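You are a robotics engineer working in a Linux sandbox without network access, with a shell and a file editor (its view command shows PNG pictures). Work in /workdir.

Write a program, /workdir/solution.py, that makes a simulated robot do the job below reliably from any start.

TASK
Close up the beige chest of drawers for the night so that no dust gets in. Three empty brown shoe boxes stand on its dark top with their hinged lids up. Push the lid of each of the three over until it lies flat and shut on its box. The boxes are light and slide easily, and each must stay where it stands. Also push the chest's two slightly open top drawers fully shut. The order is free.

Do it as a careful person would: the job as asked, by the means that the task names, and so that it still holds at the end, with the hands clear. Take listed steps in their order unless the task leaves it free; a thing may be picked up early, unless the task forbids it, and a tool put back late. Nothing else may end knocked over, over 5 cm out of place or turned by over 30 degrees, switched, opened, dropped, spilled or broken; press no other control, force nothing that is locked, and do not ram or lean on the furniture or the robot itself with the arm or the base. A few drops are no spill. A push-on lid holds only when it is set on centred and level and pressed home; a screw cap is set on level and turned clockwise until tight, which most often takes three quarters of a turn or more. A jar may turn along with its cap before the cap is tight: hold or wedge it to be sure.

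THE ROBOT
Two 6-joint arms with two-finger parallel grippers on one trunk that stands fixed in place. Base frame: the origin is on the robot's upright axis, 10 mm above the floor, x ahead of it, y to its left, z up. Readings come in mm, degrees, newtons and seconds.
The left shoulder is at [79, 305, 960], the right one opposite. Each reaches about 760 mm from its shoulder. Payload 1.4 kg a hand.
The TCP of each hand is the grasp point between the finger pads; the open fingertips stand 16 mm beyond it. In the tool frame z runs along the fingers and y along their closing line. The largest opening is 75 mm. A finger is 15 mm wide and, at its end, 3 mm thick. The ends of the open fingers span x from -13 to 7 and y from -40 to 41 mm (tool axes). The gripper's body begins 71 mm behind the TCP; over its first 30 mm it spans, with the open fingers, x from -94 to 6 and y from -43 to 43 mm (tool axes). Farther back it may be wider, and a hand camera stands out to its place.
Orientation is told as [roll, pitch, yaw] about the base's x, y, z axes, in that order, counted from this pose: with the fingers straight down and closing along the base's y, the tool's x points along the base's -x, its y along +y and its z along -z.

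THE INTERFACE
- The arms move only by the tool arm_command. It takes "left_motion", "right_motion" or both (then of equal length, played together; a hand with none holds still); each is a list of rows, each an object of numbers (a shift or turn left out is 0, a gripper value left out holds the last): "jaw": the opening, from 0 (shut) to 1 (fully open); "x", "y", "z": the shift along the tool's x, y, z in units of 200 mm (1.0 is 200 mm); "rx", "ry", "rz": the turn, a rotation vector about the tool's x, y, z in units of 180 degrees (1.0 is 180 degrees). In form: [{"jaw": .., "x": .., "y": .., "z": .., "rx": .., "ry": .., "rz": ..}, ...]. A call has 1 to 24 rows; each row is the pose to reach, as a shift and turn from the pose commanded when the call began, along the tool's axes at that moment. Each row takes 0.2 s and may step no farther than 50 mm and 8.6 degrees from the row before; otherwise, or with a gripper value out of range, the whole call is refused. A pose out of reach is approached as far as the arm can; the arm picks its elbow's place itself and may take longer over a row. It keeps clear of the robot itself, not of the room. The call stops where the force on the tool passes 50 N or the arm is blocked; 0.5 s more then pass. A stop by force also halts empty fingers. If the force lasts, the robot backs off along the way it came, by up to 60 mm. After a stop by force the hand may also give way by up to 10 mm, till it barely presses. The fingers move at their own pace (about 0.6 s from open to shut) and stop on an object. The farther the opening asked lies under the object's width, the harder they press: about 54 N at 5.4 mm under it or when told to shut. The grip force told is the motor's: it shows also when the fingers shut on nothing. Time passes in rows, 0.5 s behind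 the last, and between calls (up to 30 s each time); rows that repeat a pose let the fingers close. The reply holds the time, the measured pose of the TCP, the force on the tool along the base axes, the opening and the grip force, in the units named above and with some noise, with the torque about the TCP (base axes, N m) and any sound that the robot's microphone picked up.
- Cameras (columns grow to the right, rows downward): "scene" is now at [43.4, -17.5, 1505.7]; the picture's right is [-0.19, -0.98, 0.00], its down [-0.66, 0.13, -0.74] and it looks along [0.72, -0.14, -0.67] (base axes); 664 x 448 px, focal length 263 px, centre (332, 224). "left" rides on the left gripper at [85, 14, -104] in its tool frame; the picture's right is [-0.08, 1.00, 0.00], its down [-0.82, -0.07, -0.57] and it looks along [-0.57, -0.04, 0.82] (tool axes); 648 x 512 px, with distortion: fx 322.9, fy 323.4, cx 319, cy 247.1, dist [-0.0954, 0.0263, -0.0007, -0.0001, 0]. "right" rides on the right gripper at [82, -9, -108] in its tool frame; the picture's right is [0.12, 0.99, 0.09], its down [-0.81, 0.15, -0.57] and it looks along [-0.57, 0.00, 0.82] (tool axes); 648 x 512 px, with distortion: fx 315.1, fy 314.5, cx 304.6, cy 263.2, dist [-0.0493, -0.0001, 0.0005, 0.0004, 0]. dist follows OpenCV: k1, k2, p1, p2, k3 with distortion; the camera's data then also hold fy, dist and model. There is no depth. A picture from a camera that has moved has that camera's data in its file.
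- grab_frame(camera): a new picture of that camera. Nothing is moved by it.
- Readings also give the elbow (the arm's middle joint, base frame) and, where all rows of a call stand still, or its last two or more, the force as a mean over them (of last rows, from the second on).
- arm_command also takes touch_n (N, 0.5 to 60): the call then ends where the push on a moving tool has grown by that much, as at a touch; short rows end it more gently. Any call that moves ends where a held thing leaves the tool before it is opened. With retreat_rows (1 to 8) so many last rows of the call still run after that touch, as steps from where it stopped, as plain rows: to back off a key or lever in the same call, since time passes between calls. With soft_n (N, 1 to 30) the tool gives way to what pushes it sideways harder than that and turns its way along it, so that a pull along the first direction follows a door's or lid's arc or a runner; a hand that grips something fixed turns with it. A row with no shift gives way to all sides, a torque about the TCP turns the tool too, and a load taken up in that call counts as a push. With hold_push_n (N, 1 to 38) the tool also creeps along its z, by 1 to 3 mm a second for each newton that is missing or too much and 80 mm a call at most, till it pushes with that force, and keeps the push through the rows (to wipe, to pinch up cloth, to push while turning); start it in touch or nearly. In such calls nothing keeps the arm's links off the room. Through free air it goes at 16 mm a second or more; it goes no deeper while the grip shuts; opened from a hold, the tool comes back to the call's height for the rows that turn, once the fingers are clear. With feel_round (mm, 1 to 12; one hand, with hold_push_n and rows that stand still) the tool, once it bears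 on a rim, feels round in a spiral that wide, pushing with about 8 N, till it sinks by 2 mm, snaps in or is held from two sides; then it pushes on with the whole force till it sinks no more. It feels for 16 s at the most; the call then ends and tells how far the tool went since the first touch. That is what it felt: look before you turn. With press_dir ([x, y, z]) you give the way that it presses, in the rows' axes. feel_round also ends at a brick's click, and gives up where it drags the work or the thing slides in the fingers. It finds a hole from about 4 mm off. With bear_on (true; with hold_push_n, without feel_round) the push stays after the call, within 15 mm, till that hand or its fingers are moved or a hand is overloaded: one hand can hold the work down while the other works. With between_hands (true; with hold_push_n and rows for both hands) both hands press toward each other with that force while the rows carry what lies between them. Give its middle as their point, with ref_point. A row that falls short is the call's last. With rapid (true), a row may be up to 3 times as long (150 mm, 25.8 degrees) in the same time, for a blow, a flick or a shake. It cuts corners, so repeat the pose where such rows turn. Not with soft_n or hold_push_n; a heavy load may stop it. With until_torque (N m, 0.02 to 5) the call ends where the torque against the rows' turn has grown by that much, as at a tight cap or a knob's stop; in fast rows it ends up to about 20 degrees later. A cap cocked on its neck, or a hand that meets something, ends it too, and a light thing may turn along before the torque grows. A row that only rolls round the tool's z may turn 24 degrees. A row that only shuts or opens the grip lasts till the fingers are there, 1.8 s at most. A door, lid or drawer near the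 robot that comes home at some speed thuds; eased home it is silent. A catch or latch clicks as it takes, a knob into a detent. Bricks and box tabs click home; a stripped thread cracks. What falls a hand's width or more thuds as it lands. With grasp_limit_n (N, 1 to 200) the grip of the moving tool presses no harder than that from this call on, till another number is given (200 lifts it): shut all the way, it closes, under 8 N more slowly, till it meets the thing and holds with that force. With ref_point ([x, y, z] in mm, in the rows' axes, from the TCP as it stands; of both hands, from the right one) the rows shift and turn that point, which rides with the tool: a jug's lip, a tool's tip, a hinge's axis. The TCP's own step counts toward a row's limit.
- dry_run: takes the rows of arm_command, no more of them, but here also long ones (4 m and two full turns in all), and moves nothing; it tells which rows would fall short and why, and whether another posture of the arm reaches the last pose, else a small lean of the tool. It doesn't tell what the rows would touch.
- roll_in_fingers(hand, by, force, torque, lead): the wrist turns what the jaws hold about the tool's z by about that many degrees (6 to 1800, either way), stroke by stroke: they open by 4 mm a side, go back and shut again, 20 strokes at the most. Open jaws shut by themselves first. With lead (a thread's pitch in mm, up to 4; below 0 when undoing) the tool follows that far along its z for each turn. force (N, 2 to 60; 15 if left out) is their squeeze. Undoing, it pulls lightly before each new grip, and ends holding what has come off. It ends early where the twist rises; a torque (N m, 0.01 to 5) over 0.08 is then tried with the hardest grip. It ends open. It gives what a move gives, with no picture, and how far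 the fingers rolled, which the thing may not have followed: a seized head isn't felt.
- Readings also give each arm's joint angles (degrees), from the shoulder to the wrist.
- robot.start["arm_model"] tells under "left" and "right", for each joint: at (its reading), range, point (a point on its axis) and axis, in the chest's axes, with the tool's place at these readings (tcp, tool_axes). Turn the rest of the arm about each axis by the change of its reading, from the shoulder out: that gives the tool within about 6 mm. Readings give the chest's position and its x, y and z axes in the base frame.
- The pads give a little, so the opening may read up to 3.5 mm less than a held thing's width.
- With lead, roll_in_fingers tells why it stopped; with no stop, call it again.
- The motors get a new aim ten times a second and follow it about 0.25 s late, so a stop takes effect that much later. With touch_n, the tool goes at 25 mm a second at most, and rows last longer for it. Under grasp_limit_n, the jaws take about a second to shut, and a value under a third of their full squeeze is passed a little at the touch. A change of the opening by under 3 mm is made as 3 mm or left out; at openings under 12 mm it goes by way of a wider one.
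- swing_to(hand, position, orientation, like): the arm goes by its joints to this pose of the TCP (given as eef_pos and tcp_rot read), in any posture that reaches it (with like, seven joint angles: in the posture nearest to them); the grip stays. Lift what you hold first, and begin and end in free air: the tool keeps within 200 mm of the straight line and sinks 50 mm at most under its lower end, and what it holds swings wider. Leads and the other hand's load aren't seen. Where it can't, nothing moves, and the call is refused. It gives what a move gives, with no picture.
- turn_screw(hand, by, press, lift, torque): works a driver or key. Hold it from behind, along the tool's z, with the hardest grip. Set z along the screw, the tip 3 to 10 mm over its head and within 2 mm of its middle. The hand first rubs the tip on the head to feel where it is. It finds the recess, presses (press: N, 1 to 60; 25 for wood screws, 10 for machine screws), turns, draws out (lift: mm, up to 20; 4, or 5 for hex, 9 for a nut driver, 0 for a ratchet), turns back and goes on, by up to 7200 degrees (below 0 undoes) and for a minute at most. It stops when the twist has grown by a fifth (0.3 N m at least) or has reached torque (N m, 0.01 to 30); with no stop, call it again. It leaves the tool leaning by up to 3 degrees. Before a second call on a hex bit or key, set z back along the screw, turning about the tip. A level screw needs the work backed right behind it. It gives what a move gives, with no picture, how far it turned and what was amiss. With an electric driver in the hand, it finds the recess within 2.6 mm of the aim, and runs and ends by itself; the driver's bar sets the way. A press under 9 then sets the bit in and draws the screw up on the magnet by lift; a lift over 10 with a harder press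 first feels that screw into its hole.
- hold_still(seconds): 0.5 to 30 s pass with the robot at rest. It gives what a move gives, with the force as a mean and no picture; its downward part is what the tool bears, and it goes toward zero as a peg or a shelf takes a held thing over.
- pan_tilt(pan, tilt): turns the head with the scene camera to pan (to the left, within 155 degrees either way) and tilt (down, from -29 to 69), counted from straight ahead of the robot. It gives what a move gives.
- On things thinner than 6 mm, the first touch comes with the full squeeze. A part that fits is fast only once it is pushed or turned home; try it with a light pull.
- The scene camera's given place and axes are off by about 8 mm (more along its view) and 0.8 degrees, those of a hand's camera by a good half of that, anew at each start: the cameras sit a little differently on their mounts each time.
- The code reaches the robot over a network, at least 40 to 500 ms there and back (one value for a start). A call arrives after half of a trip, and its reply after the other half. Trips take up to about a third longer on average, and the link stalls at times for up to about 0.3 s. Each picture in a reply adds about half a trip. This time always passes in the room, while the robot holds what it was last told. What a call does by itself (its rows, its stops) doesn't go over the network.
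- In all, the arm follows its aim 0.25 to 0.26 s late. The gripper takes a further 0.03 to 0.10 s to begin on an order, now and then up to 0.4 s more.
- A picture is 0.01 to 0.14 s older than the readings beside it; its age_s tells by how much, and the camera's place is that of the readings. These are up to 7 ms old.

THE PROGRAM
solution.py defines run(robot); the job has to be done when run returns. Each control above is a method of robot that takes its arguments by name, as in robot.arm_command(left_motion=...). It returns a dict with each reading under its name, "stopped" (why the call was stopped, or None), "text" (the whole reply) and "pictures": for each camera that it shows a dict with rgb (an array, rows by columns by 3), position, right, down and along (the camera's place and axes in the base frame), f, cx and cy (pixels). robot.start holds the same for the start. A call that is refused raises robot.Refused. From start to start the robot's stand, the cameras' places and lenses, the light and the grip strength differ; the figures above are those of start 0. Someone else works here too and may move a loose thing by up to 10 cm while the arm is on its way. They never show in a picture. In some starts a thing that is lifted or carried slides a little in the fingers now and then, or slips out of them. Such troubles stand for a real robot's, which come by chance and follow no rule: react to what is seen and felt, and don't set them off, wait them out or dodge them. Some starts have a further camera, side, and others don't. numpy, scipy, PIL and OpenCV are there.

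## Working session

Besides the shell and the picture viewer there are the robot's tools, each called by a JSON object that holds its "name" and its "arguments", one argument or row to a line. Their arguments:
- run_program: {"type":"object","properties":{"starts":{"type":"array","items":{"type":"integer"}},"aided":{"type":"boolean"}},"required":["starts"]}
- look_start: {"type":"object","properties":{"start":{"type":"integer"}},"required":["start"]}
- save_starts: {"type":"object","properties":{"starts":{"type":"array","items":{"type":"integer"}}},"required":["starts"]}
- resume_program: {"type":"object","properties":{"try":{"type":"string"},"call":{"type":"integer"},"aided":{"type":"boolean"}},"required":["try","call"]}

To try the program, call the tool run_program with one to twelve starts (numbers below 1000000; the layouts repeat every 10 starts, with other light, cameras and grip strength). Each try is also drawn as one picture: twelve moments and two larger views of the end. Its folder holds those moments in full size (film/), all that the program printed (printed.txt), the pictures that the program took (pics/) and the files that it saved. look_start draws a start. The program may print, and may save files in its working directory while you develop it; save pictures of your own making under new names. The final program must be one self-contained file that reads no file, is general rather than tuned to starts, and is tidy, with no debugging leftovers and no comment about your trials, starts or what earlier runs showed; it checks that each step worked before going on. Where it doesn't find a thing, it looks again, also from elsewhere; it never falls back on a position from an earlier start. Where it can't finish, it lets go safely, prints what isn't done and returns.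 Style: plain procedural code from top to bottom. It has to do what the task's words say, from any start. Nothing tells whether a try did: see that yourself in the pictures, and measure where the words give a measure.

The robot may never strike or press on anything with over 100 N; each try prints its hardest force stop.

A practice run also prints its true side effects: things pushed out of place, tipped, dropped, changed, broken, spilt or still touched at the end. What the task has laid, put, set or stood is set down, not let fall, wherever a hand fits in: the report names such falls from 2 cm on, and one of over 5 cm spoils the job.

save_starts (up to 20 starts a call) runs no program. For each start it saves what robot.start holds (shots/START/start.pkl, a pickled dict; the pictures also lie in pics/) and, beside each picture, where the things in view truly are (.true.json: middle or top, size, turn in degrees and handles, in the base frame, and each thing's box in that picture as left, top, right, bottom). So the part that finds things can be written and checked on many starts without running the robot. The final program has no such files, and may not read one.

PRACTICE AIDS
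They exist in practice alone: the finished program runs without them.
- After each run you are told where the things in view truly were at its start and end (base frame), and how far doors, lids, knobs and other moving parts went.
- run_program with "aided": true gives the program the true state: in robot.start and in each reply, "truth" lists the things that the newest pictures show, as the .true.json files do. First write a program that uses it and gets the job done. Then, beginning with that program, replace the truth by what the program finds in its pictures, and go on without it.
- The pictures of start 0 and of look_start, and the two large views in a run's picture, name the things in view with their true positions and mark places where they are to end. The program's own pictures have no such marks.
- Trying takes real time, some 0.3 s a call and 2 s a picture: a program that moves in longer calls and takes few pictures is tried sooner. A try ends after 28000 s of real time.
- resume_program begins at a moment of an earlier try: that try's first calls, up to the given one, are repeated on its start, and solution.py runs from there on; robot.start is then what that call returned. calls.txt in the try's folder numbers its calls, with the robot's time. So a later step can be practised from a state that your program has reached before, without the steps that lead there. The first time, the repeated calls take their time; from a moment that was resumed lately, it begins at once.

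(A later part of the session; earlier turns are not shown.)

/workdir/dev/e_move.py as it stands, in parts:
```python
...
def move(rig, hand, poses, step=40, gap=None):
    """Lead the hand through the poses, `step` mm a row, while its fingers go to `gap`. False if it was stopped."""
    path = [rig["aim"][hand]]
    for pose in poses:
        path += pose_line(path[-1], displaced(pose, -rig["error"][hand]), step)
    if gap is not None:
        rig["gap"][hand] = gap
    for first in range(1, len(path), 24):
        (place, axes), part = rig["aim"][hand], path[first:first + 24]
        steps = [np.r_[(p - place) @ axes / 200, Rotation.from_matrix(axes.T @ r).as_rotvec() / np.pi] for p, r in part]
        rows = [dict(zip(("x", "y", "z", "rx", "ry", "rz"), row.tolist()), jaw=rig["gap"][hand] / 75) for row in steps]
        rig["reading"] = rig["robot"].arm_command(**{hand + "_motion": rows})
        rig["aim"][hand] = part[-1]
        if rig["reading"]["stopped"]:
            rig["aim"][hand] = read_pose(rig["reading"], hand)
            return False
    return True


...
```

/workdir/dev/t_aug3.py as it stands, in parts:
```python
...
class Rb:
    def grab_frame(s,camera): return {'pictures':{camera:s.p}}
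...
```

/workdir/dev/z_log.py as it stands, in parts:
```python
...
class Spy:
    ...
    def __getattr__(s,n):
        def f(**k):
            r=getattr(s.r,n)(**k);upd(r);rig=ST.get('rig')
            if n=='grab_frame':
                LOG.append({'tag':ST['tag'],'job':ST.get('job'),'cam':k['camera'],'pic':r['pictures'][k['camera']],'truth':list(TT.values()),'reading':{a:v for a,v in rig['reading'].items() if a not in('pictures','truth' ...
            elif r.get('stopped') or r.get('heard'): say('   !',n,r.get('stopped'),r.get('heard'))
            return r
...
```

View /workdir/v/a.png

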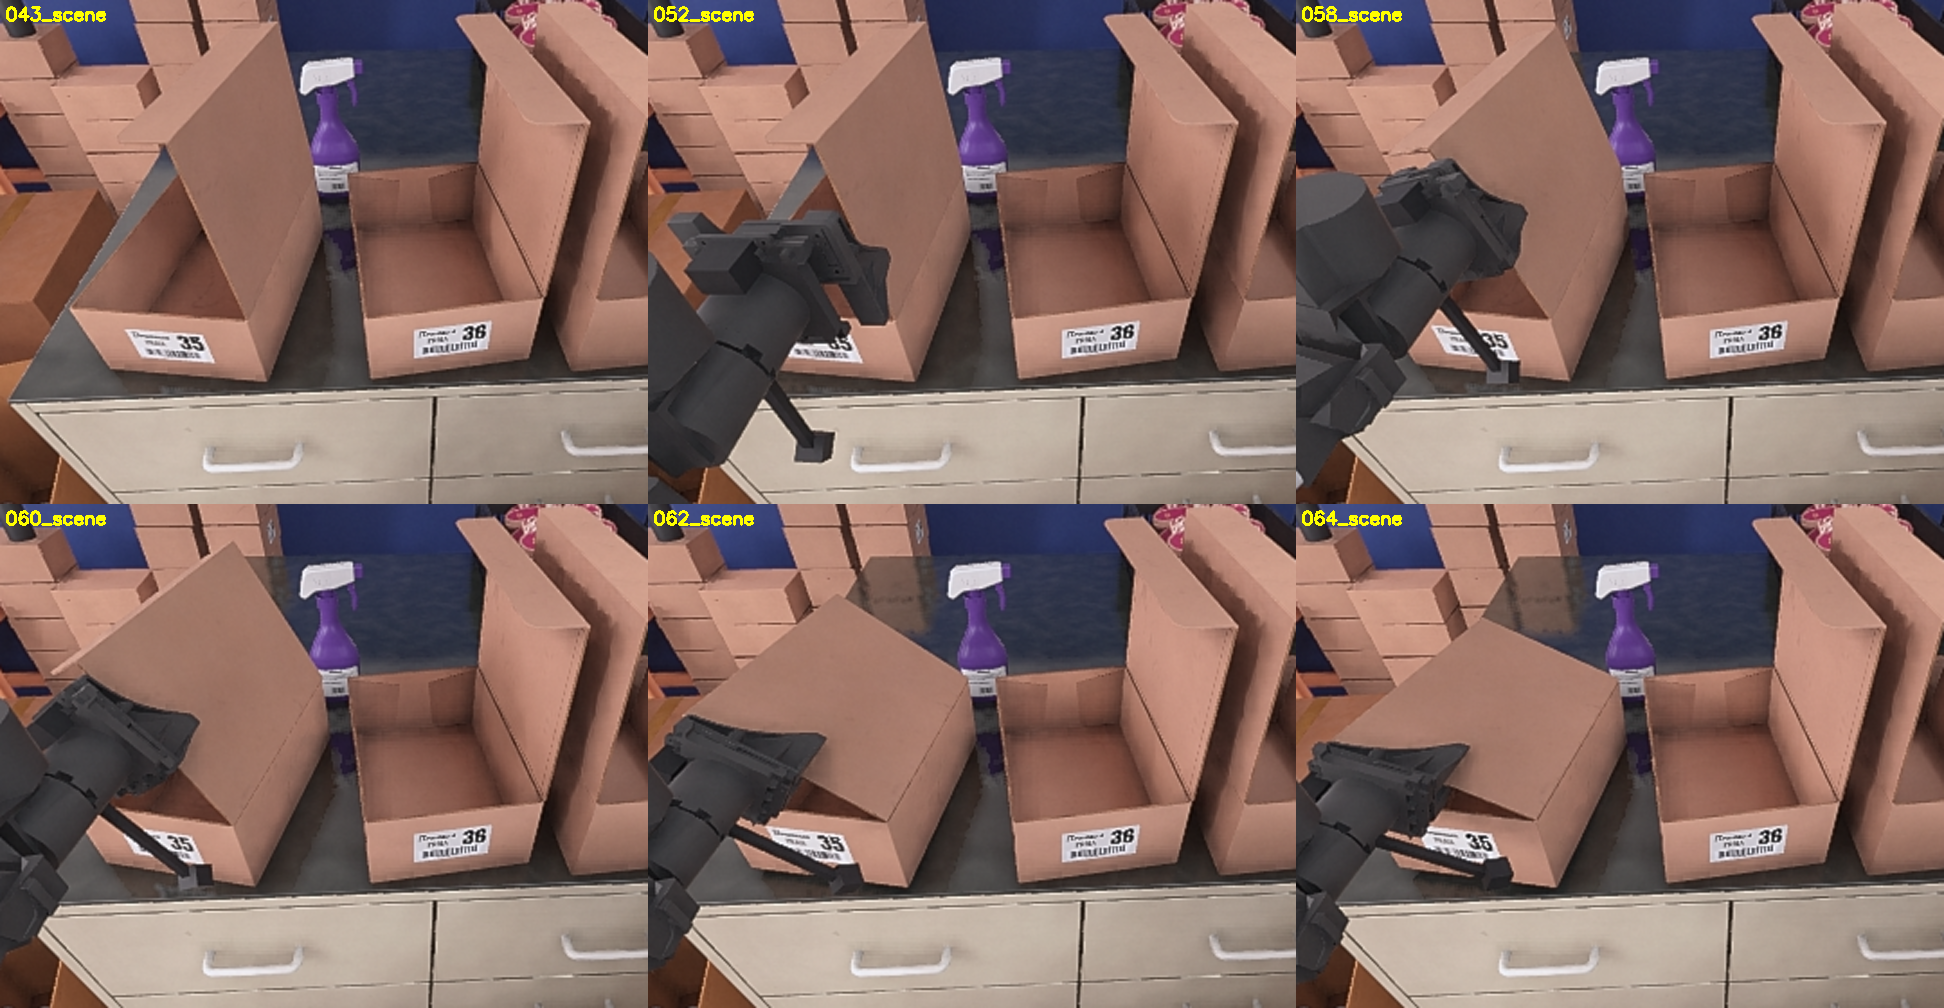

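```bash
cd /workdir; cat runs/016_start2909/printed.txt; cat runs/016_start2909/calls.txt | tr '\n' ';' | sed 's/ s / /g; s/arm_command/a/g; s/grab_frame/G/g'; ls runs/016_start2909/pics | grep png | tr '\n' ' '; cat dev/z_log.py dev/truthw.py dev/mk.sh; cat dev/c_arm.py
```

```text
Stopped: I could not get a clear view to check the last step.
Not done: the lid of box 2 from the left was not seen to be shut.
1 5.0 a;2 5.8 a;3 6.5 swing_to;4 10.1 a;5 10.9 a;6 11.7 swing_to;7 11.7 G;8 14.3 pan_tilt;9 14.4 G;10 23.4 a;11 26.7 a;12 28.3 a;13 29.3 a;14 30.3 a;15 31.2 a;16 33.8 a;17 37.8 a;18 38.6 a;19 39.4 swing_to;20 39.4 G;21 48.5 a;22 54.1 a;23 58.3 a;24 62.4 a;25 65.1 a;26 66.7 a;27 68.3 a;28 69.1 a;29 72.4 a;30 78.9 a;31 84.4 a;32 89.2 a;33 89.9 a;34 90.7 swing_to;35 90.8 G;36 98.0 a;37 98.9 a;38 100.5 a;39 100.6 G;40 104.8 a;41 104.9 G;42 106.2 G;43 108.7 a;44 110.1 a;45 111.9 a;46 113.8 a;47 113.8 G;48 116.0 a;49 116.1 G;50 118.7 a;51 118.7 G;52 120.3 a;53 120.4 G;54 121.8 a;55 124.0 a;56 128.1 a;57 129.2 a;58 130.0 swing_to;59 130.1 G;60 137.2 a;61 139.6 a;62 143.8 a;63 145.9 a;64 147.5 a;65 150.7 a;66 156.1 a;67 157.7 a;68 158.5 a;69 159.2 swing_to;70 159.3 G;71 166.3 a;72 167.9 a;73 169.4 a;74 169.5 G;75 173.7 a;76 173.7 G;77 174.9 G;78 177.7 a;79 179.2 a;80 181.0 a;81 183.0 a;82 183.0 G;83 185.0 a;84 185.1 G;85 186.9 a;86 186.9 G;87 188.6 a;88 188.7 G;89 189.9 a;90 192.0 a;91 198.2 a;92 203.6 a;93 208.2 a;94 209.3 a;95 210.1 swing_to;96 210.2 G;97 217.6 a;98 220.6 a;99 224.3 a;100 225.5 a;101 227.9 a;102 233.3 a;103 235.8 a;104 236.6 a;105 237.5 swing_to;106 237.5 G;107 244.6 a;108 245.9 a;109 247.5 a;110 247.6 G;111 251.3 a;112 251.3 G;113 252.7 G;114 255.5 a;115 256.9 a;116 258.6 a;117 260.2 a;118 260.3 G;119 262.1 a;120 262.1 G;121 264.0 a;122 264.1 G;123 265.7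 a;124 265.8 G;125 267.2 a;126 269.3 a;127 273.7 a;128 274.7 a;129 275.5 swing_to;130 275.5 G;131 283.0 a;132 284.7 a;133 288.7 a;134 290.5 a;135 291.3 a;136 293.9 a;137 299.4 a;138 300.4 a;139 301.2 a;140 302.0 swing_to;141 302.0 G;142 309.5 a;143 314.5 a;144 319.9 a;145 325.3 a;146 326.1 a;000_left.png 000_right.png 000_scene.png 000_side.png 009_scene.png 011_scene.png 025_scene.png 047_scene.png 052_left.png 055_left.png 056_scene.png 062_scene.png 064_scene.png 066_scene.png 068_scene.png 075_scene.png 089_scene.png 094_right.png 096_right.png 097_scene.png 102_scene.png 104_scene.png 106_scene.png 108_scene.png 117_scene.png 129_scene.png 133_right.png 136_right.png 137_scene.png 142_scene.png 144_scene.png 146_scene.png 148_scene.png 154_scene.png 166_scene.png 
# ======== development logging (never part of the final file)
import pickle
np.set_printoptions(precision=1,suppress=True,linewidth=200)
LOG=[];TT={};ST={'tag':'first'};OUT=[]
def say(*a): OUT.append(' '.join(str(x) for x in a))
def upd(r):
    t=r.get('truth') or [];t=t['things'] if isinstance(t,dict) else t
    for x in t: TT[x['name']]=x
def tw():
    try: return true_world(list(TT.values()))
    except Exception: return None
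def tstate():
    w=tw()
    if w is None or 'job' not in ST: return ''
    k,i=ST['job'];w0=ST.setdefault('w0',w)
    if k=='shut_drawer': return f"out {w['drawers'][i]:.1f}"
    h0,A,_,_=box_frames(w0['chest'],w0['boxes'][i]);h=box_frames(w0['chest'],w['boxes'][i])[0]
    return f"near {((h-h0)@A)[:2]} yaw {w['boxes'][i][2]-w0['boxes'][i][2]:.1f} lid {w['boxes'][i][3]:.1f}"
class Spy:
    def __init__(s,r): s.r=r;s.start=r.start;s.Refused=r.Refused;upd(r.start)
    def __getattr__(s,n):
        def f(**k):
            r=getattr(s.r,n)(**k);upd(r);rig=ST.get('rig')
            if n=='grab_frame':
                LOG.append({'tag':ST['tag'],'job':ST.get('job'),'cam':k['camera'],'pic':r['pictures'][k['camera']],'truth':list(TT.values()),'reading':{a:v for a,v in rig['reading'].items() if a not in('pictures','truth')},'aim':dict(rig['aim']),'error':copy.deepcopy(rig['error']),'args':copy.deepcopy(ST.get('args'))})
            elif r.get('stopped') or r.get('heard'): say('   !',n,r.get('stopped'),r.get('heard'))
            return r
        return f
def wrap(name,pre=None,post=None):
    f=globals()[name]
    def g(*a,**k):
        if pre: pre(*a,**k)
        r=f(*a,**k)
        if post: post(r,*a,**k)
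        return r
    globals()[name]=g
wrap('evidence',None,lambda r,*a:ST.update(ev=np.array(r)*[1,100]))
wrap('park',lambda rig,s:ST.update(rig=rig,quiet=True),lambda r,*a:(ST.update(quiet=False),r or say('PARK FAILED')))
for _n in('shut_drawer','press_lid','tip_lid'): wrap(_n,lambda rig,sc,i,at,n=_n:(ST.update(job=(n,i),sc=copy.deepcopy(sc)),say(n,i,at,'t',round(rig['reading']['clock']),tstate())),lambda r,rig,sc,i,at,n=_n:say('=',n,i,ST.get('hand'),tstate()))
def _mv(r,rig,h,poses,*a,**k):
    if ST.get('quiet'): return
    ST['hand']=h;rd=rig['reading']
    say('   mv',tstate(),'gap',rd[h+'_finger_gap'],'F',np.array(rd[h+'_contact_force']),'lag',read_pose(rd,h)[0]-rig['aim'][h][0],inverse(h,*read_pose(rd,h))-inverse(h,*rig['aim'][h]))
wrap('move',None,_mv)
def _lk(r,rig,sc,find):
    w=tw()
    say(' look',None if r is None else (r['drawers'],np.array(r['boxes'])[:,3]),'true',w and (w['drawers'],np.array(w['boxes'])[:,3]))
wrap('look',lambda rig,sc,find:ST.update(tag='aimed' if find is find_boxes else 'look',args=sc),_lk)
def _wb(r,rig,sc,i,h,g):
    if r is None: return say('  watch None',ST['ev'],'| true',tstate())
    b=ST['sc']['boxes'][i];h0,A,_,_=box_frames(sc['chest'],b);hg,_,lid,_=box_frames(sc['chest'],r);p,t=true_pose(rig,h)
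    say('  watch',((hg-h0)@A)[:2],np.array([r[2]-b[2],r[3]]),ST['ev'],'aside',round((hg-p-t@FORK_MIDDLE)@lid[:,2]-CARD/2,1),'| true',tstate())
wrap('watch_box',lambda rig,*a:ST.update(tag='watch',args=a),_wb)
wrap('sight_hand',lambda rig,*a:ST.update(tag='sight',args=a,p0=true_pose(rig,a[2])),lambda r,rig,c,b,h,s:say('  sight',r,ST['ev'],'err',rig['error'][h],'moved',true_pose(rig,h)[0]-ST['p0'][0]))
_run=run
def run(robot):
    try: _run(Spy(robot))
    finally:
        pickle.dump(LOG,open('log.pkl','wb'));open('trace.txt','w').write('\n'.join(OUT)+'\n')
        w=tw()
        if w and 'w0' in ST: print('END',w['drawers'],np.array(w['boxes'])[:,3],'moved',np.linalg.norm((np.array(w['boxes'])-ST['w0']['boxes'])[:,:2],axis=1),'yaw',(np.array(w['boxes'])-ST['w0']['boxes'])[:,2])
def true_world(T):
    """world; w['floor'] must be put in FLOOR for exact heights"""
    d=[[t for t in T if n+' column first' in t['name']][0] for n in ('first','second')]
    h1,h2=[np.array(x['handles'][0]) for x in d]
    u=-unit(np.array(d[0]['axis']))
    for _ in range(2):
        v=unit(h1-h2+np.array(d[0]['centre'])-d[1]['centre']+2*u*(d[0]['now']-d[1]['now']));u=np.array([v[1],-v[0],0])
    s=d[0]['shut_open'][1]/420
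    o=(h1+h2)/2+u*((d[0]['now']+d[1]['now'])/2+HANDLE_OUT*s)
    L=[[t for t in T if n in t['name']][0] for n in ('five','six','seven')]
    top=np.mean([L[0]['pivot'][2]-110*s,L[2]['pivot'][2]-126*s])
    w={'chest':np.array([o[0],o[1],np.degrees(np.arctan2(u[1],u[0])),s]),'floor':top-1000*s,'drawers':np.array([x['now'] for x in d]),'boxes':[]}
    for l,sg,H in zip(L,(1,1,-1),(110-HINGE_RISE,110-HINGE_RISE,126-HINGE_RISE)):
        a=unit(np.array(l['axis']))*sg
        c=np.array(l['pivot'])+np.cross(UP,a)*sg*BOX_WIDTH/2*s
        w['boxes'].append(np.array([c[0],c[1],np.degrees(np.arctan2(a[1],a[0])),l['now'],H,1.0,sg]))
    return w
cd /workdir/dev; cat a_geom.py b_model.py c_arm.py f_match.py g_find.py d_plan.py e_move.py h_act.py "$@" > ../solution.py
# ---------------------------------------------------------------- the arms

SIDE = {"left": 1, "right": -1}
FINGERS_DOWN = np.diag([-1.0, 1.0, -1.0])
FINGERS_AHEAD = turn(1, 90.0)
UPPER_ARM = 264.0
FOREARM = np.array([245.0, 0.0, 60.0])
WRIST_LINK = 74.0
WRIST_TO_TCP = np.array([44.0, 0.0, 166.3])
JOINT_LOW = np.array([-140.0, -88.0, 2.0, -88.0, -88.0, -118.0])
JOINT_HIGH = np.array([140.0, 118.0, 175.0, 88.0, 88.0, 118.0])
STRAIGHTEST_ELBOW = 30.0
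TIP = np.array([-3.0, 0.0, 10.0])
TIP_RADIUS = 7.0

# Balls (x, y, z, radius in the tool frame) that cover the shut fingers, and the hand with its camera.
FINGER_BALLS = np.array([[*TIP, TIP_RADIUS], [-6, 0, -8, 10], [-10, 0, -28, 15], [-28, 0, -32, 12],
                         [-16, 0, -52, 23], [-45, 0, -56, 22]])
HAND_BALLS = np.array([[-72, 0, -72, 22], [-18, 24, -88, 28], [-18, -24, -88, 28], [-70, 24, -88, 28],
                       [-70, -24, -88, 28], [-44, 0, -125, 34], [-80, 0, -115, 24], [-44, 0, -166, 38],
                       [15, 0, -125, 15], [50, 0, -122, 17], [93, 0, -118, 26]])
TOOL_BALLS = np.vstack([FINGER_BALLS, HAND_BALLS])
BALL_RADII = np.r_[TOOL_BALLS[:, 3], 44, 44, 38, 38, 38, 48, 38, 38, 38]
FINGERS = slice(0, len(FINGER_BALLS))
TOOL = slice(0, len(TOOL_BALLS))
BEHIND_FINGERS = slice(len(FINGER_BALLS), None)
TRUNK = [block(np.zeros(3), np.eye(3), [-70, -410, 850], [152, 410, 893]),
         block(np.zeros(3), np.eye(3), [-70, -28, 890], [-12, 28, 1500]),
         block(np.zeros(3), np.eye(3), [-130, -110, 1440], [70, 110, 1620])]


def shoulder_axis(hand):
    return np.array([60.0, 300.0 * SIDE[hand], 960.0])


def rest_joints(hand):
    """The arm turned out to its side, clear of the work and of the head camera's view."""
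    return np.array([88.0 * SIDE[hand], -10.0, 105.0, 70.0, 0.0, 0.0])


def forward(hand, q):
    """TCP, tool axes and the middles of the arm's balls, for joint angles q (..., 6)."""
    q = np.moveaxis(np.asarray(q, float), -1, 0)
    axes = turn(2, q[0])
    shoulder = shoulder_axis(hand) + axes[..., 0] * 20
    axes = axes @ turn(1, q[1])
    elbow = shoulder + axes[..., 2] * UPPER_ARM
    axes = axes @ turn(1, q[2] - 90)
    forearm = [elbow + axes @ [x, 0, 55] for x in (180, 115, 50)]
    bend = elbow + axes @ FOREARM
    axes = axes @ turn(1, q[3])
    wrist = bend + axes[..., 0] * WRIST_LINK
    links = [wrist + axes[..., 2] * 55, bend, *forearm]
    links += [shoulder + (elbow - shoulder) * t for t in (1, 0.75, 0.5, 0.25)]
    axes = axes @ turn(2, q[4]) @ turn(0, q[5]) @ FINGERS_AHEAD
    tcp = wrist + axes @ WRIST_TO_TCP
    tool = tcp[..., None, :] + TOOL_BALLS[:, :3] @ np.swapaxes(axes, -1, -2)
    return tcp, axes, np.concatenate([tool, np.stack(links, -2)], -2)


def inverse(hand, tcp, axes):
    """Elbow-up joint angles for TCP poses. A pose out of reach gives a straight elbow."""
    wrist = tcp - axes @ WRIST_TO_TCP - shoulder_axis(hand)
    swing = np.arctan2(wrist[..., 1], wrist[..., 0])
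    m = turn(2, -np.degrees(swing)) @ axes @ FINGERS_AHEAD.T
    pitch = np.arctan2(-m[..., 2, 0], m[..., 0, 0])
    out = np.hypot(wrist[..., 0], wrist[..., 1]) - 20 - WRIST_LINK * np.cos(pitch)
    high = wrist[..., 2] + WRIST_LINK * np.sin(pitch)
    a, b, c = UPPER_ARM, np.linalg.norm(FOREARM), np.hypot(out, high)
    lift = np.arctan2(out, high) - np.arccos(np.clip((a * a + c * c - b * b) / (2 * a * c), -1, 1))
    elbow = np.arccos(np.clip((c * c - a * a - b * b) / (2 * a * b), -1, 1)) + np.arctan2(FOREARM[2], FOREARM[0])
    return np.degrees(np.stack([swing, lift, elbow, pitch - lift - elbow + np.pi / 2,
                                np.arcsin(np.clip(m[..., 1, 0], -1, 1)),
                                np.arctan2(-m[..., 1, 2], m[..., 1, 1])], -1))


def joint_room(q):
    """Degrees left to the nearest joint end, to a stretched elbow or to the wrist lying over the shoulder."""
    lift, fore, pitch = np.radians([q[..., 1], q[..., 1] + q[..., 2] - 90, q[..., 1:4].sum(-1) - 90])
    wrist_out = (20 + UPPER_ARM * np.sin(lift) + FOREARM[0] * np.cos(fore) + FOREARM[2] * np.sin(fore)
                 + WRIST_LINK * np.cos(pitch))
    ends = np.minimum(q - JOINT_LOW, JOINT_HIGH - q).min(-1)
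    return np.minimum(ends, np.minimum(q[..., 2] - STRAIGHTEST_ELBOW, (wrist_out - 70) / 4))


def room_to(solids, balls, part=slice(None)):
    """The least gap between that part of the arm and any of the solids."""
    room = np.full(balls.shape[:-2], 1000.0)
    for solid in solids:
        room = np.minimum(room, (distance_to(solid, balls[..., part, :]) - BALL_RADII[part]).min(-1))
    return room


def room_to_self(hand, balls):
    """The least gap to the robot's own body and to the space behind its back."""
    foot = block(shoulder_axis(hand), np.eye(3), [-42, -42, -70], [48, 42, 35])
    apart = np.linalg.norm(balls[..., TOOL, None, :] - balls[..., None, -3:, :], axis=-1)
    upper_arm = (apart - BALL_RADII[TOOL, None] - BALL_RADII[-3:]).min((-1, -2))
    behind = (balls[..., 0] - BALL_RADII).min(-1) + 215
    return np.min([room_to(TRUNK, balls, slice(0, -1)), room_to([foot], balls, TOOL), upper_arm, behind], 0)


def joint_line(a, b, step):
    count = int(np.abs(b - a).max() / step) + 1
    return a + (b - a) * np.linspace(0, 1, count + 1)[:, None]


def plan_way(hand, start, goal, solids, clearance=40):
    """Joint waypoints from start to goal that keep clear of the solids, or None.

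    Two trees of free moves are grown at random from the two ends till they meet.
    """
    def room(q):
        balls = forward(hand, q)[2]
        return np.min([room_to(solids, balls), room_to_self(hand, balls) + 20, joint_room(q) * 10], 0)

    start_room, goal_room = room(start), room(goal)

    def farthest(a, b):
        q = joint_line(a, b, 2.0)
        wanted = np.minimum(start_room - 3 + 0.5 * np.abs(q - start).max(-1),
                            goal_room - 3 + 0.5 * np.abs(q - goal).max(-1))
        free = room(q) >= np.minimum(wanted, clearance)
        return b if free.all() else q[max(free.argmin() - 2, 0)]

    random = np.random.default_rng(0)
    trees = [[start]], [[goal]]
    for scatter in np.r_[0, np.linspace(5, 45, 600)]:
        target = start + (goal - start) * random.random() + scatter * random.normal(size=6)
        for tree in trees[::random.choice([1, -1])]:
            branch = min(tree, key=lambda branch: np.linalg.norm(branch[-1] - target))
            target = farthest(branch[-1], target)
            tree.append(branch + [target])
        if trees[0][-1][-1] is trees[1][-1][-1]:
            way, ahead = [start], trees[0][-1][1:] + trees[1][-1][::-1]
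            while ahead:
                reach = max([0] + [k for k, node in enumerate(ahead) if farthest(way[-1], node) is node])
                way, ahead = way + [ahead[reach]], ahead[reach + 1:]
            return way
    return plan_way(hand, start, goal, solids, clearance / 2) if clearance > 20 else None


# Hand attitudes that a stroke may use: yaw, downward pitch and roll from fingers straight ahead.
ATTITUDES = np.stack(np.meshgrid(np.arange(-70.0, 71, 10), np.arange(-20.0, 61, 8), np.arange(-100.0, 101, 20),
                                 indexing="ij"), -1)
ATTITUDE_AXES = turn(2, ATTITUDES[..., 0]) @ turn(1, ATTITUDES[..., 1]) @ turn(0, ATTITUDES[..., 2]) @ FINGERS_AHEAD


def shortfall(value, wanted, least):
    """0 where value is as large as wanted, 1 at the least allowed, infinite below that."""
    return np.where(value < least, np.inf, (np.maximum(wanted - value, 0) / (wanted - least)) ** 2)


def attitude_costs(hand, station):
    """How poorly each attitude suits one station of a stroke.

    A station holds the fingertip's place (tip), solids to keep well clear of (avoid), solids that only
    the fingers may come close to (near) and, for a firm push, its direction (push).
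    """
    q = inverse(hand, station["tip"] - ATTITUDE_AXES @ TIP, ATTITUDE_AXES)
    cost = shortfall(joint_room(q), 25, 5)
    ok = np.isfinite(cost)
    balls = forward(hand, q[ok])[2]
    tip_room = min(room_to(station["near"], station["tip"][None], slice(0, 1)), 4)
    more = (shortfall(room_to_self(hand, balls), 35, 10)
            + shortfall(room_to(station["avoid"], balls), 40, 10)
            + 2 * shortfall(room_to(station["near"], balls, BEHIND_FINGERS), 30, 8)
            + shortfall(room_to(station["near"], balls, slice(1, FINGERS.stop)) - tip_room, 0, -12))
    if "push" in station:
        lever = np.cross(station["tip"] - balls[:, len(TOOL_BALLS) + 1], station["push"])
        more += (np.linalg.norm(lever, axis=-1) / 150) ** 2
    cost[ok] += more
    return cost + 0.05 * (ATTITUDES[..., 2] / 100) ** 2


def plan_stroke(hand, stations):
    """The best run of attitudes along the stations, as (cost, TCP poses); the cost is infinite if none fits."""
    grid = ATTITUDES.shape[:3]
    shifts = np.array(list(np.ndindex(3, 3, 3))) - 1
    total, came_from = attitude_costs(hand, stations[0]), []
    for station in stations[1:]:
        if not np.isfinite(total).any():
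            break
        padded = np.pad(total, 1, constant_values=np.inf)
        options = np.array([padded[tuple(slice(1 + d, 1 + d + n) for d, n in zip(shift, grid))]
                            + np.abs(shift) @ [0.15, 0.1, 0.3] for shift in shifts])
        came_from.append(options.argmin(0))
        total = options.min(0) + attitude_costs(hand, station)
    if not np.isfinite(total).any():
        return np.inf, None
    chosen = [np.unravel_index(total.argmin(), grid)]
    for choice in reversed(came_from):
        chosen.insert(0, tuple(chosen[0] + shifts[choice[chosen[0]]]))
    return total.min(), [(s["tip"] - ATTITUDE_AXES[c] @ TIP, ATTITUDE_AXES[c]) for s, c in zip(stations, chosen)]


JOINT_STIFFNESS = np.array([80.0, 80.0, 80.0, 12.0, 12.0, 10.0])


def pressing(hand, pose, force):
    """The pose to command so that the soft arm, with its fingertip held up at `pose`, presses with this force."""
    q = inverse(hand, *pose)
    tcp, axes, _ = forward(hand, q + np.vstack([np.zeros(6), 0.01 * np.eye(6)]))
    tip = tcp + axes @ TIP
    torque = (tip[1:] - tip[0]) @ force / np.radians(0.01) / 1000
    return forward(hand, q + np.degrees(torque / JOINT_STIFFNESS))[:2]
```

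View /workdir/runs/016_start2909/film.png

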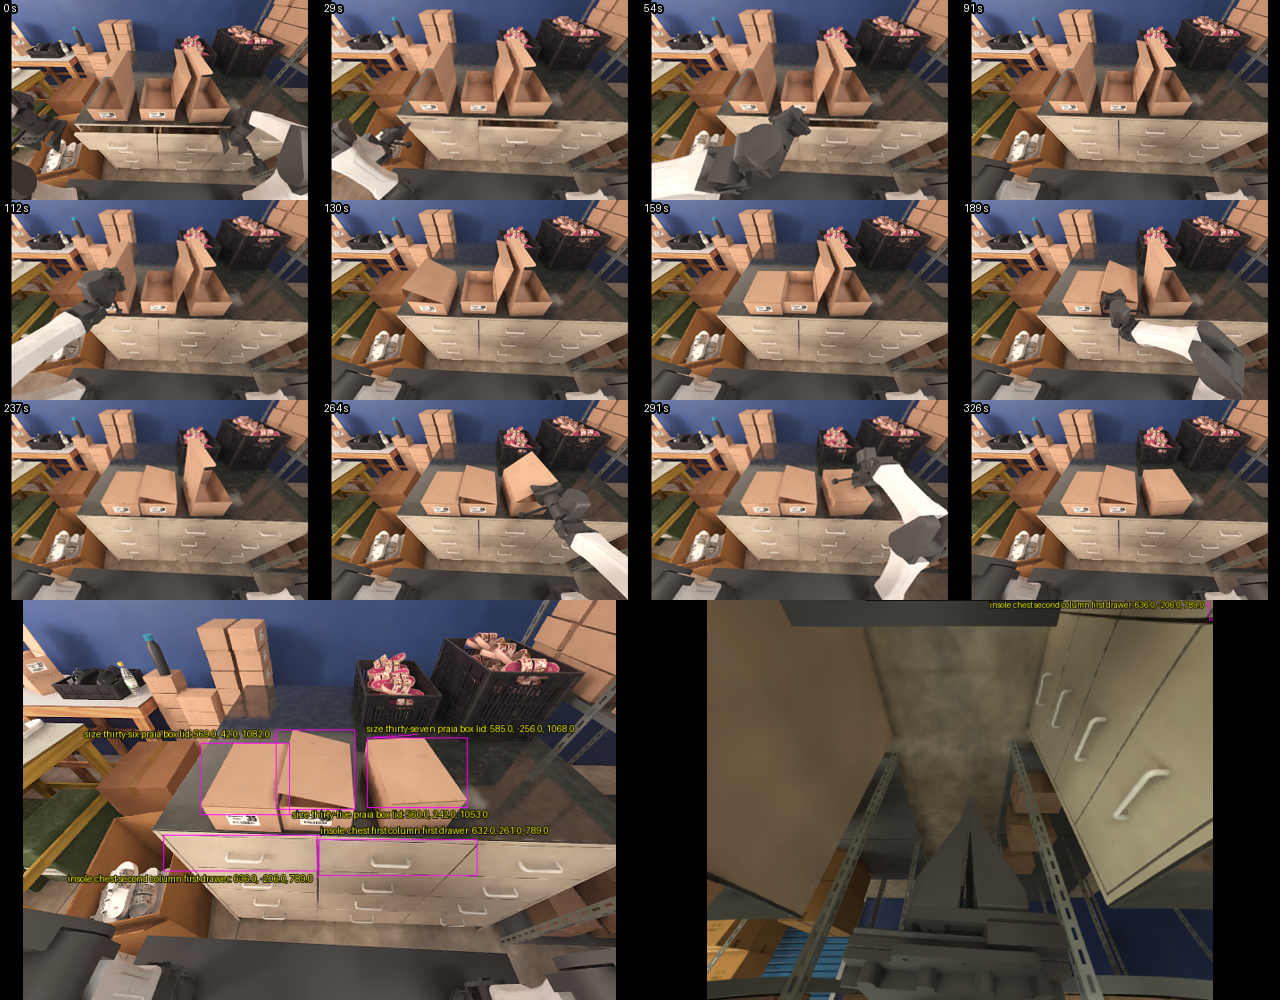

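```bash
cd /workdir; cat > dev/peek.py <<'E'
import numpy as np
def run(robot):
    r=robot.start
    for k in r:
        if k.startswith('left') or k in('clock','stopped','heard'): print(k,r[k])
    for c in ('scene','left','side'):
        try:
            g=robot.grab_frame(camera=c)
        except Exception as e: print(e); continue
        if c=='scene':
            t=g.get('truth');t=t['things'] if isinstance(t,dict) else t
            for x in t or []:
                if 'five' in x['name']: print({k:x[k] for k in x if k in('name','pivot','now','centre','axis')})
E
cp dev/peek.py solution.py
```

```text
(no output)
```

{"name": "resume_program", "arguments": {
  "try": "016_start2010",
  "call": 52,
  "aided": true
}}

```text
start 2010: the program ran to its end; ended at 131 s after 3 calls; force stops 0; side effects: open box was pushed out of place; open box lid is still touched; picture: runs/017_start2010/film.png
truly, at the start (base frame, mm): size thirty-five praia box lid middle [591.0, 78.0, 1219.0], turned to 85.2 degrees (shut 0.0, open 165.0); size thirty-seven praia box lid middle [546.0, -271.0, 1235.0], turned to 93.0 degrees (shut 0.0, open 165.0); size thirty-six praia box lid middle [575.0, -218.0, 1219.0], turned to 90.1 degrees (shut 0.0, open 165.0); insole chest second column first drawer middle [547.0, -360.0, 820.0], slid to 60.0 (shut 0.0, open 420.0); insole chest first column first drawer middle [605.0, 125.0, 820.0], slid to 60.0 (shut 0.0, open 420.0); soda crystals tub middle [447.0, -615.0, 1053.0], turned -8.0 degrees; lid middle [447.0, -615.0, 1114.0], turned -8.0 degrees; shoe box middle [541.0, -374.0, 1052.0], turned -3.0 degrees; insole middle [512.0, -476.0, 765.0], turned 176.0 degrees; shoe box middle [614.0, 161.0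, 1044.0], turned 165.0 degrees; insole middle [526.0, -357.0, 765.0], turned 174.0 degrees; insole middle [598.0, 246.0, 765.0], turned 174.0 degrees
truly, at the end (base frame, mm): size thirty-five praia box lid middle [561.0, 190.0, 1142.0], turned to 22.6 degrees (shut 0.0, open 165.0); size thirty-seven praia box lid middle [546.0, -271.0, 1235.0], turned to 93.0 degrees (shut 0.0, open 165.0); size thirty-six praia box lid middle [575.0, -218.0, 1219.0], turned to 90.1 degrees (shut 0.0, open 165.0); insole chest second column first drawer middle [607.0, -367.0, 820.0], slid to -0.0 (shut 0.0, open 420.0); insole chest first column first drawer middle [665.0, 118.0, 820.0], slid to -0.0 (shut 0.0, open 420.0); shoe box middle [558.0, 180.0, 1044.0], turned 164.0 degrees; soda crystals tub middle [447.0, -615.0, 1053.0], turned -8.0 degrees; shoe box middle [576.0, -121.0, 1044.0], turned 180.0 degrees; lid middle [447.0, -615.0, 1114.0], turned -8.0 degrees
truly, parts that move: size thirty-five praia box lid turns from 0 (shut) to 165 (open) degrees: 85.2 at the start, 22.4 to 85.2 on the way, 22.6 at the end; size thirty-seven praia box lid turns from 0 (shut) to 165 (open) degrees: 93 at the start, 93 to 93 on the way, 93 at the end; size thirty-six praia box lid turns from 0 (shut) to 165 (open) degrees: 90.1 at the start, 90.1 to 90.1 on the way, 90.1 at the end; insole chest second column first drawer slides from 0 (shut) to 420 (open) mm: 60 at the start, -0 to 60 on the way, -0 at the end; insole chest first column first drawer slides from 0 (shut) to 420 (open) mm: 60 at the start, -0 to 60 on the way, -0 at the end; insole chest first column second drawer slides from 0 (shut) to 420 (open) mm: 0 at the start, 0 to 0 on the way, 0 at the end; insole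 chest third column first drawer slides from 0 (shut) to 420 (open) mm: 0 at the start, 0 to 0 on the way, 0 at the end; insole chest second column second drawer slides from 0 (shut) to 420 (open) mm: 0 at the start, 0 to 0 on the way, 0 at the end
stopped None
clock 129.6
left_eef_pos [447.9, 211.9, 1154.0]
left_tcp_rot [-86.2, -22.8, 71.3]
left_contact_force [3.8, -0.8, 1.0]
left_wrist_torque [-0.06, 0.0, 0.02]
left_finger_gap 37.4
left_gripper_force 0.5
left_joint angles [0.1, -23.0, 0.0, 130.7, -14.0, 73.0, 66.1]
left_elbow [-23.0, 299.8, 1203.1]
left joints allow a turn about the tool's z of [180.0, -50.0]
{'name': 'size thirty-five praia box lid', 'centre': [561.0, 190.0, 1142.0], 'axis': [0.96, -0.28, 0.0], 'pivot': [531.0, 83.0, 1100.0], 'now': 22.6}
```

```bash
cd /workdir; ls runs/017_start2010/pics | tail -8; python - <<E
import cv2,numpy as np,glob
fs=sorted(glob.glob('runs/017_start2010/pics/*.png'))[-3:]
print(fs)
ims=[cv2.imread(f) for f in fs]
ims=[cv2.resize(i,(int(i.shape[1]*700/i.shape[0]),700),interpolation=cv2.INTER_CUBIC) for i in ims]
z=cv2.resize(cv2.imread(fs[0])[130:330,100:400],(1050,700),interpolation=cv2.INTER_CUBIC)
a=np.hstack([z,ims[1]]);b=ims[2]
b=np.pad(b,((0,0),(0,a.shape[1]-b.shape[1]),(0,0)))
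cv2.imwrite('v/a.png',np.vstack([a,b]))
E
```

```text
072_scene.json
072_scene.png
073_left.json
073_left.png
074_side.json
074_side.png
['runs/017_start2010/pics/072_scene.png', 'runs/017_start2010/pics/073_left.png', 'runs/017_start2010/pics/074_side.png']
```

View /workdir/v/a.png

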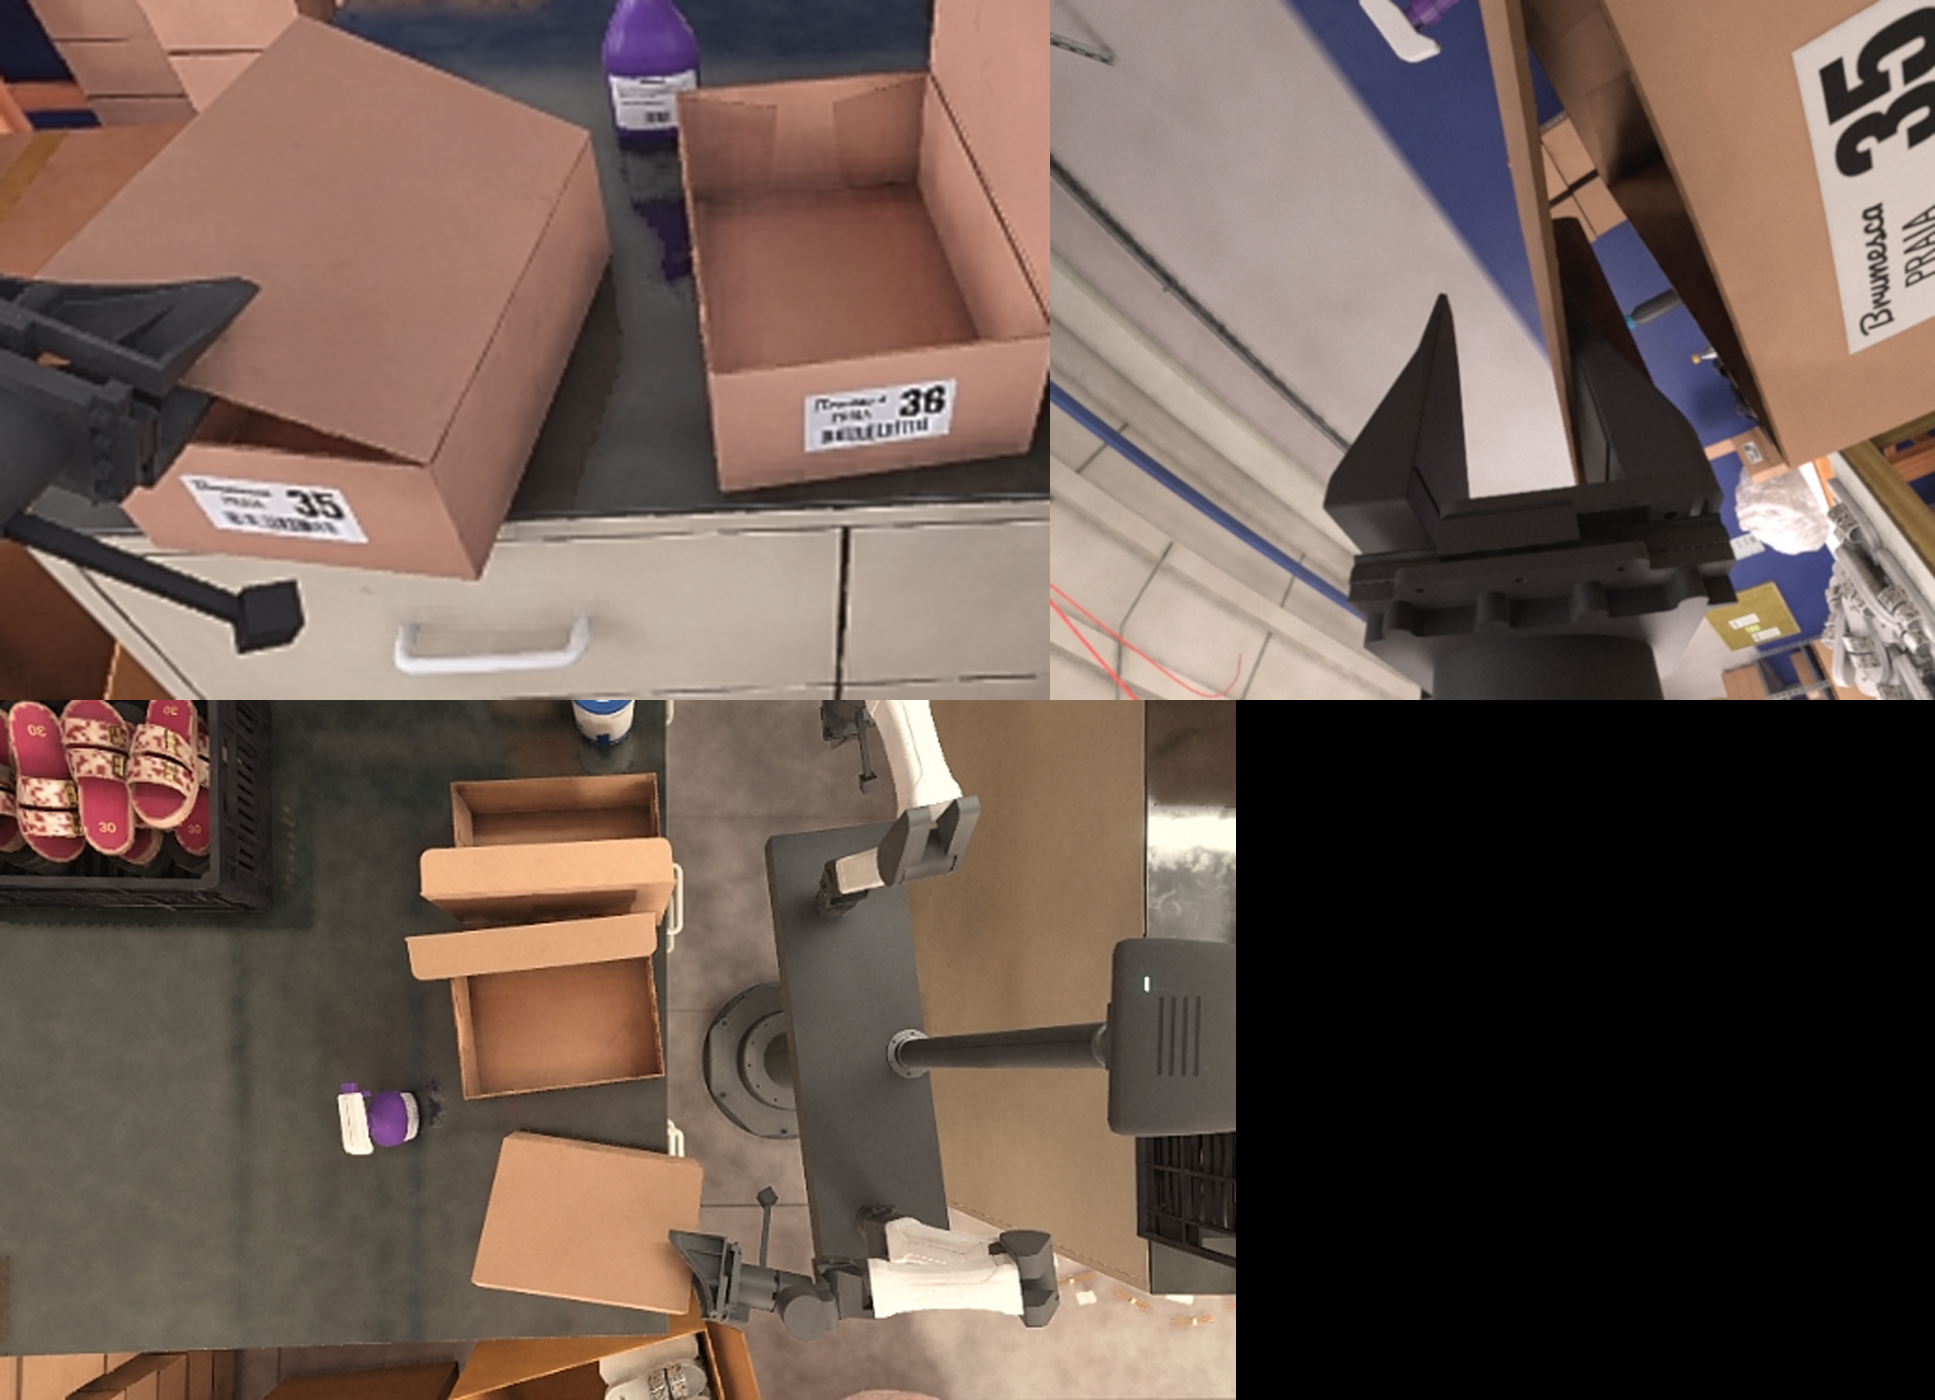

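{"name": "resume_program", "arguments": {
  "try": "016_start2909",
  "call": 62,
  "aided": true
}}

```text
start 2909: the program ran to its end; ended at 144 s after 3 calls; force stops 0; side effects: the hand isn't clear of open box lid; picture: runs/018_start2909/film.png
truly, at the start (base frame, mm): size thirty-five praia box lid middle [574.0, 206.0, 1171.0], turned to 89.9 degrees (shut 0.0, open 165.0); size thirty-seven praia box lid middle [572.0, -143.0, 1186.0], turned to 93.0 degrees (shut 0.0, open 165.0); size thirty-six praia box lid middle [584.0, -89.0, 1169.0], turned to 101.8 degrees (shut 0.0, open 165.0); insole chest second column first drawer middle [579.0, -206.0, 789.0], slid to 57.4 (shut 0.0, open 402.0); insole chest first column first drawer middle [575.0, 260.0, 789.0], slid to 57.4 (shut 0.0, open 402.0); insole middle [559.0, -322.0, 736.0], turned -177.0 degrees; shoe box middle [578.0, -241.0, 1011.0], turned 4.0 degrees; insole middle [558.0, -207.0, 736.0], turned -179.0 degrees; shoe box middle [573.0, 299.0, 1003.0], turned -180.0 degrees; insole middle [557.0, -92.0, 736.0], turned -178.0 degrees; insole middle [553.0, 375.0, 736.0], turned -178.0 degrees
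truly, at the end (base frame, mm): size thirty-five praia box lid middle [564.0, 272.0, 1060.0], turned to 3.7 degrees (shut 0.0, open 165.0); size thirty-seven praia box lid middle [572.0, -143.0, 1186.0], turned to 93.0 degrees (shut 0.0, open 165.0); size thirty-six praia box lid middle [584.0, -89.0, 1169.0], turned to 101.8 degrees (shut 0.0, open 165.0); insole chest second column first drawer middle [636.0, -206.0, 789.0], slid to -0.0 (shut 0.0, open 402.0); insole chest first column first drawer middle [632.0, 261.0, 789.0], slid to -0.0 (shut 0.0, open 402.0); shoe box middle [563.0, 254.0, 1003.0], turned 178.0 degrees; shoe box middle [582.0, 27.0, 1003.0], turned -179.0 degrees
truly, parts that move: size thirty-five praia box lid turns from 0 (shut) to 165 (open) degrees: 89.9 at the start, 3.7 to 89.9 on the way, 3.7 at the end; size thirty-seven praia box lid turns from 0 (shut) to 165 (open) degrees: 93 at the start, 93 to 93 on the way, 93 at the end; size thirty-six praia box lid turns from 0 (shut) to 165 (open) degrees: 101.8 at the start, 101.8 to 101.8 on the way, 101.8 at the end; insole chest second column first drawer slides from 0 (shut) to 402 (open) mm: 57.4 at the start, -0 to 57.4 on the way, -0 at the end; insole chest first column first drawer slides from 0 (shut) to 402 (open) mm: 57.4 at the start, -0 to 57.4 on the way, -0 at the end; insole chest first column second drawer slides from 0 (shut) to 402 (open) mm: 0 at the start, 0 to 0 on the way, 0 at the end; insole chest second column second drawer slides from 0 (shut) to 402 (open) mm: 0 at the start, 0 to 0 on the way, 0 at the end
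stopped None
clock 143.8
left_eef_pos [567.1, 374.1, 1040.9]
left_tcp_rot [33.5, -34.4, -68.6]
left_contact_force [6.4, 1.6, 2.5]
left_wrist_torque [-0.03, 0.08, -0.02]
left_finger_gap 0.0
left_gripper_force 40.7
left_joint angles [-11.1, 20.7, 0.0, 76.7, 40.2, 68.7, -60.7]
left_elbow [171.0, 321.9, 1206.9]
left joints allow a turn about the tool's z of [50.0, -180.0]
{'name': 'size thirty-five praia box lid', 'centre': [564.0, 272.0, 1060.0], 'axis': [1.0, -0.04, 0.0], 'pivot': [559.0, 158.0, 1057.0], 'now': 3.7}
```

```bash
cd /workdir; cat > dev/see.py <<'E'
import cv2,numpy as np,glob,sys
fs=sorted(glob.glob(f'/workdir/runs/{sys.argv[1]}/pics/*.png'))[-3:]
print(fs)
x,y=int(sys.argv[2]),int(sys.argv[3])
ims=[cv2.imread(f) for f in fs]
ims=[cv2.resize(i,(int(i.shape[1]*600/i.shape[0]),600),interpolation=cv2.INTER_CUBIC) for i in ims]
z=cv2.resize(cv2.imread(fs[0])[y:y+200,x:x+300],(900,600),interpolation=cv2.INTER_CUBIC)
a=np.hstack([z,ims[1]]);b=ims[2]
b=np.pad(b,((0,0),(0,a.shape[1]-b.shape[1]),(0,0)))
cv2.imwrite('/workdir/v/a.png',np.vstack([a,b]))
E
python dev/see.py 018_start2909 80 110
```

```text
['/workdir/runs/018_start2909/pics/082_scene.png', '/workdir/runs/018_start2909/pics/083_left.png', '/workdir/runs/018_start2909/pics/084_side.png']
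```

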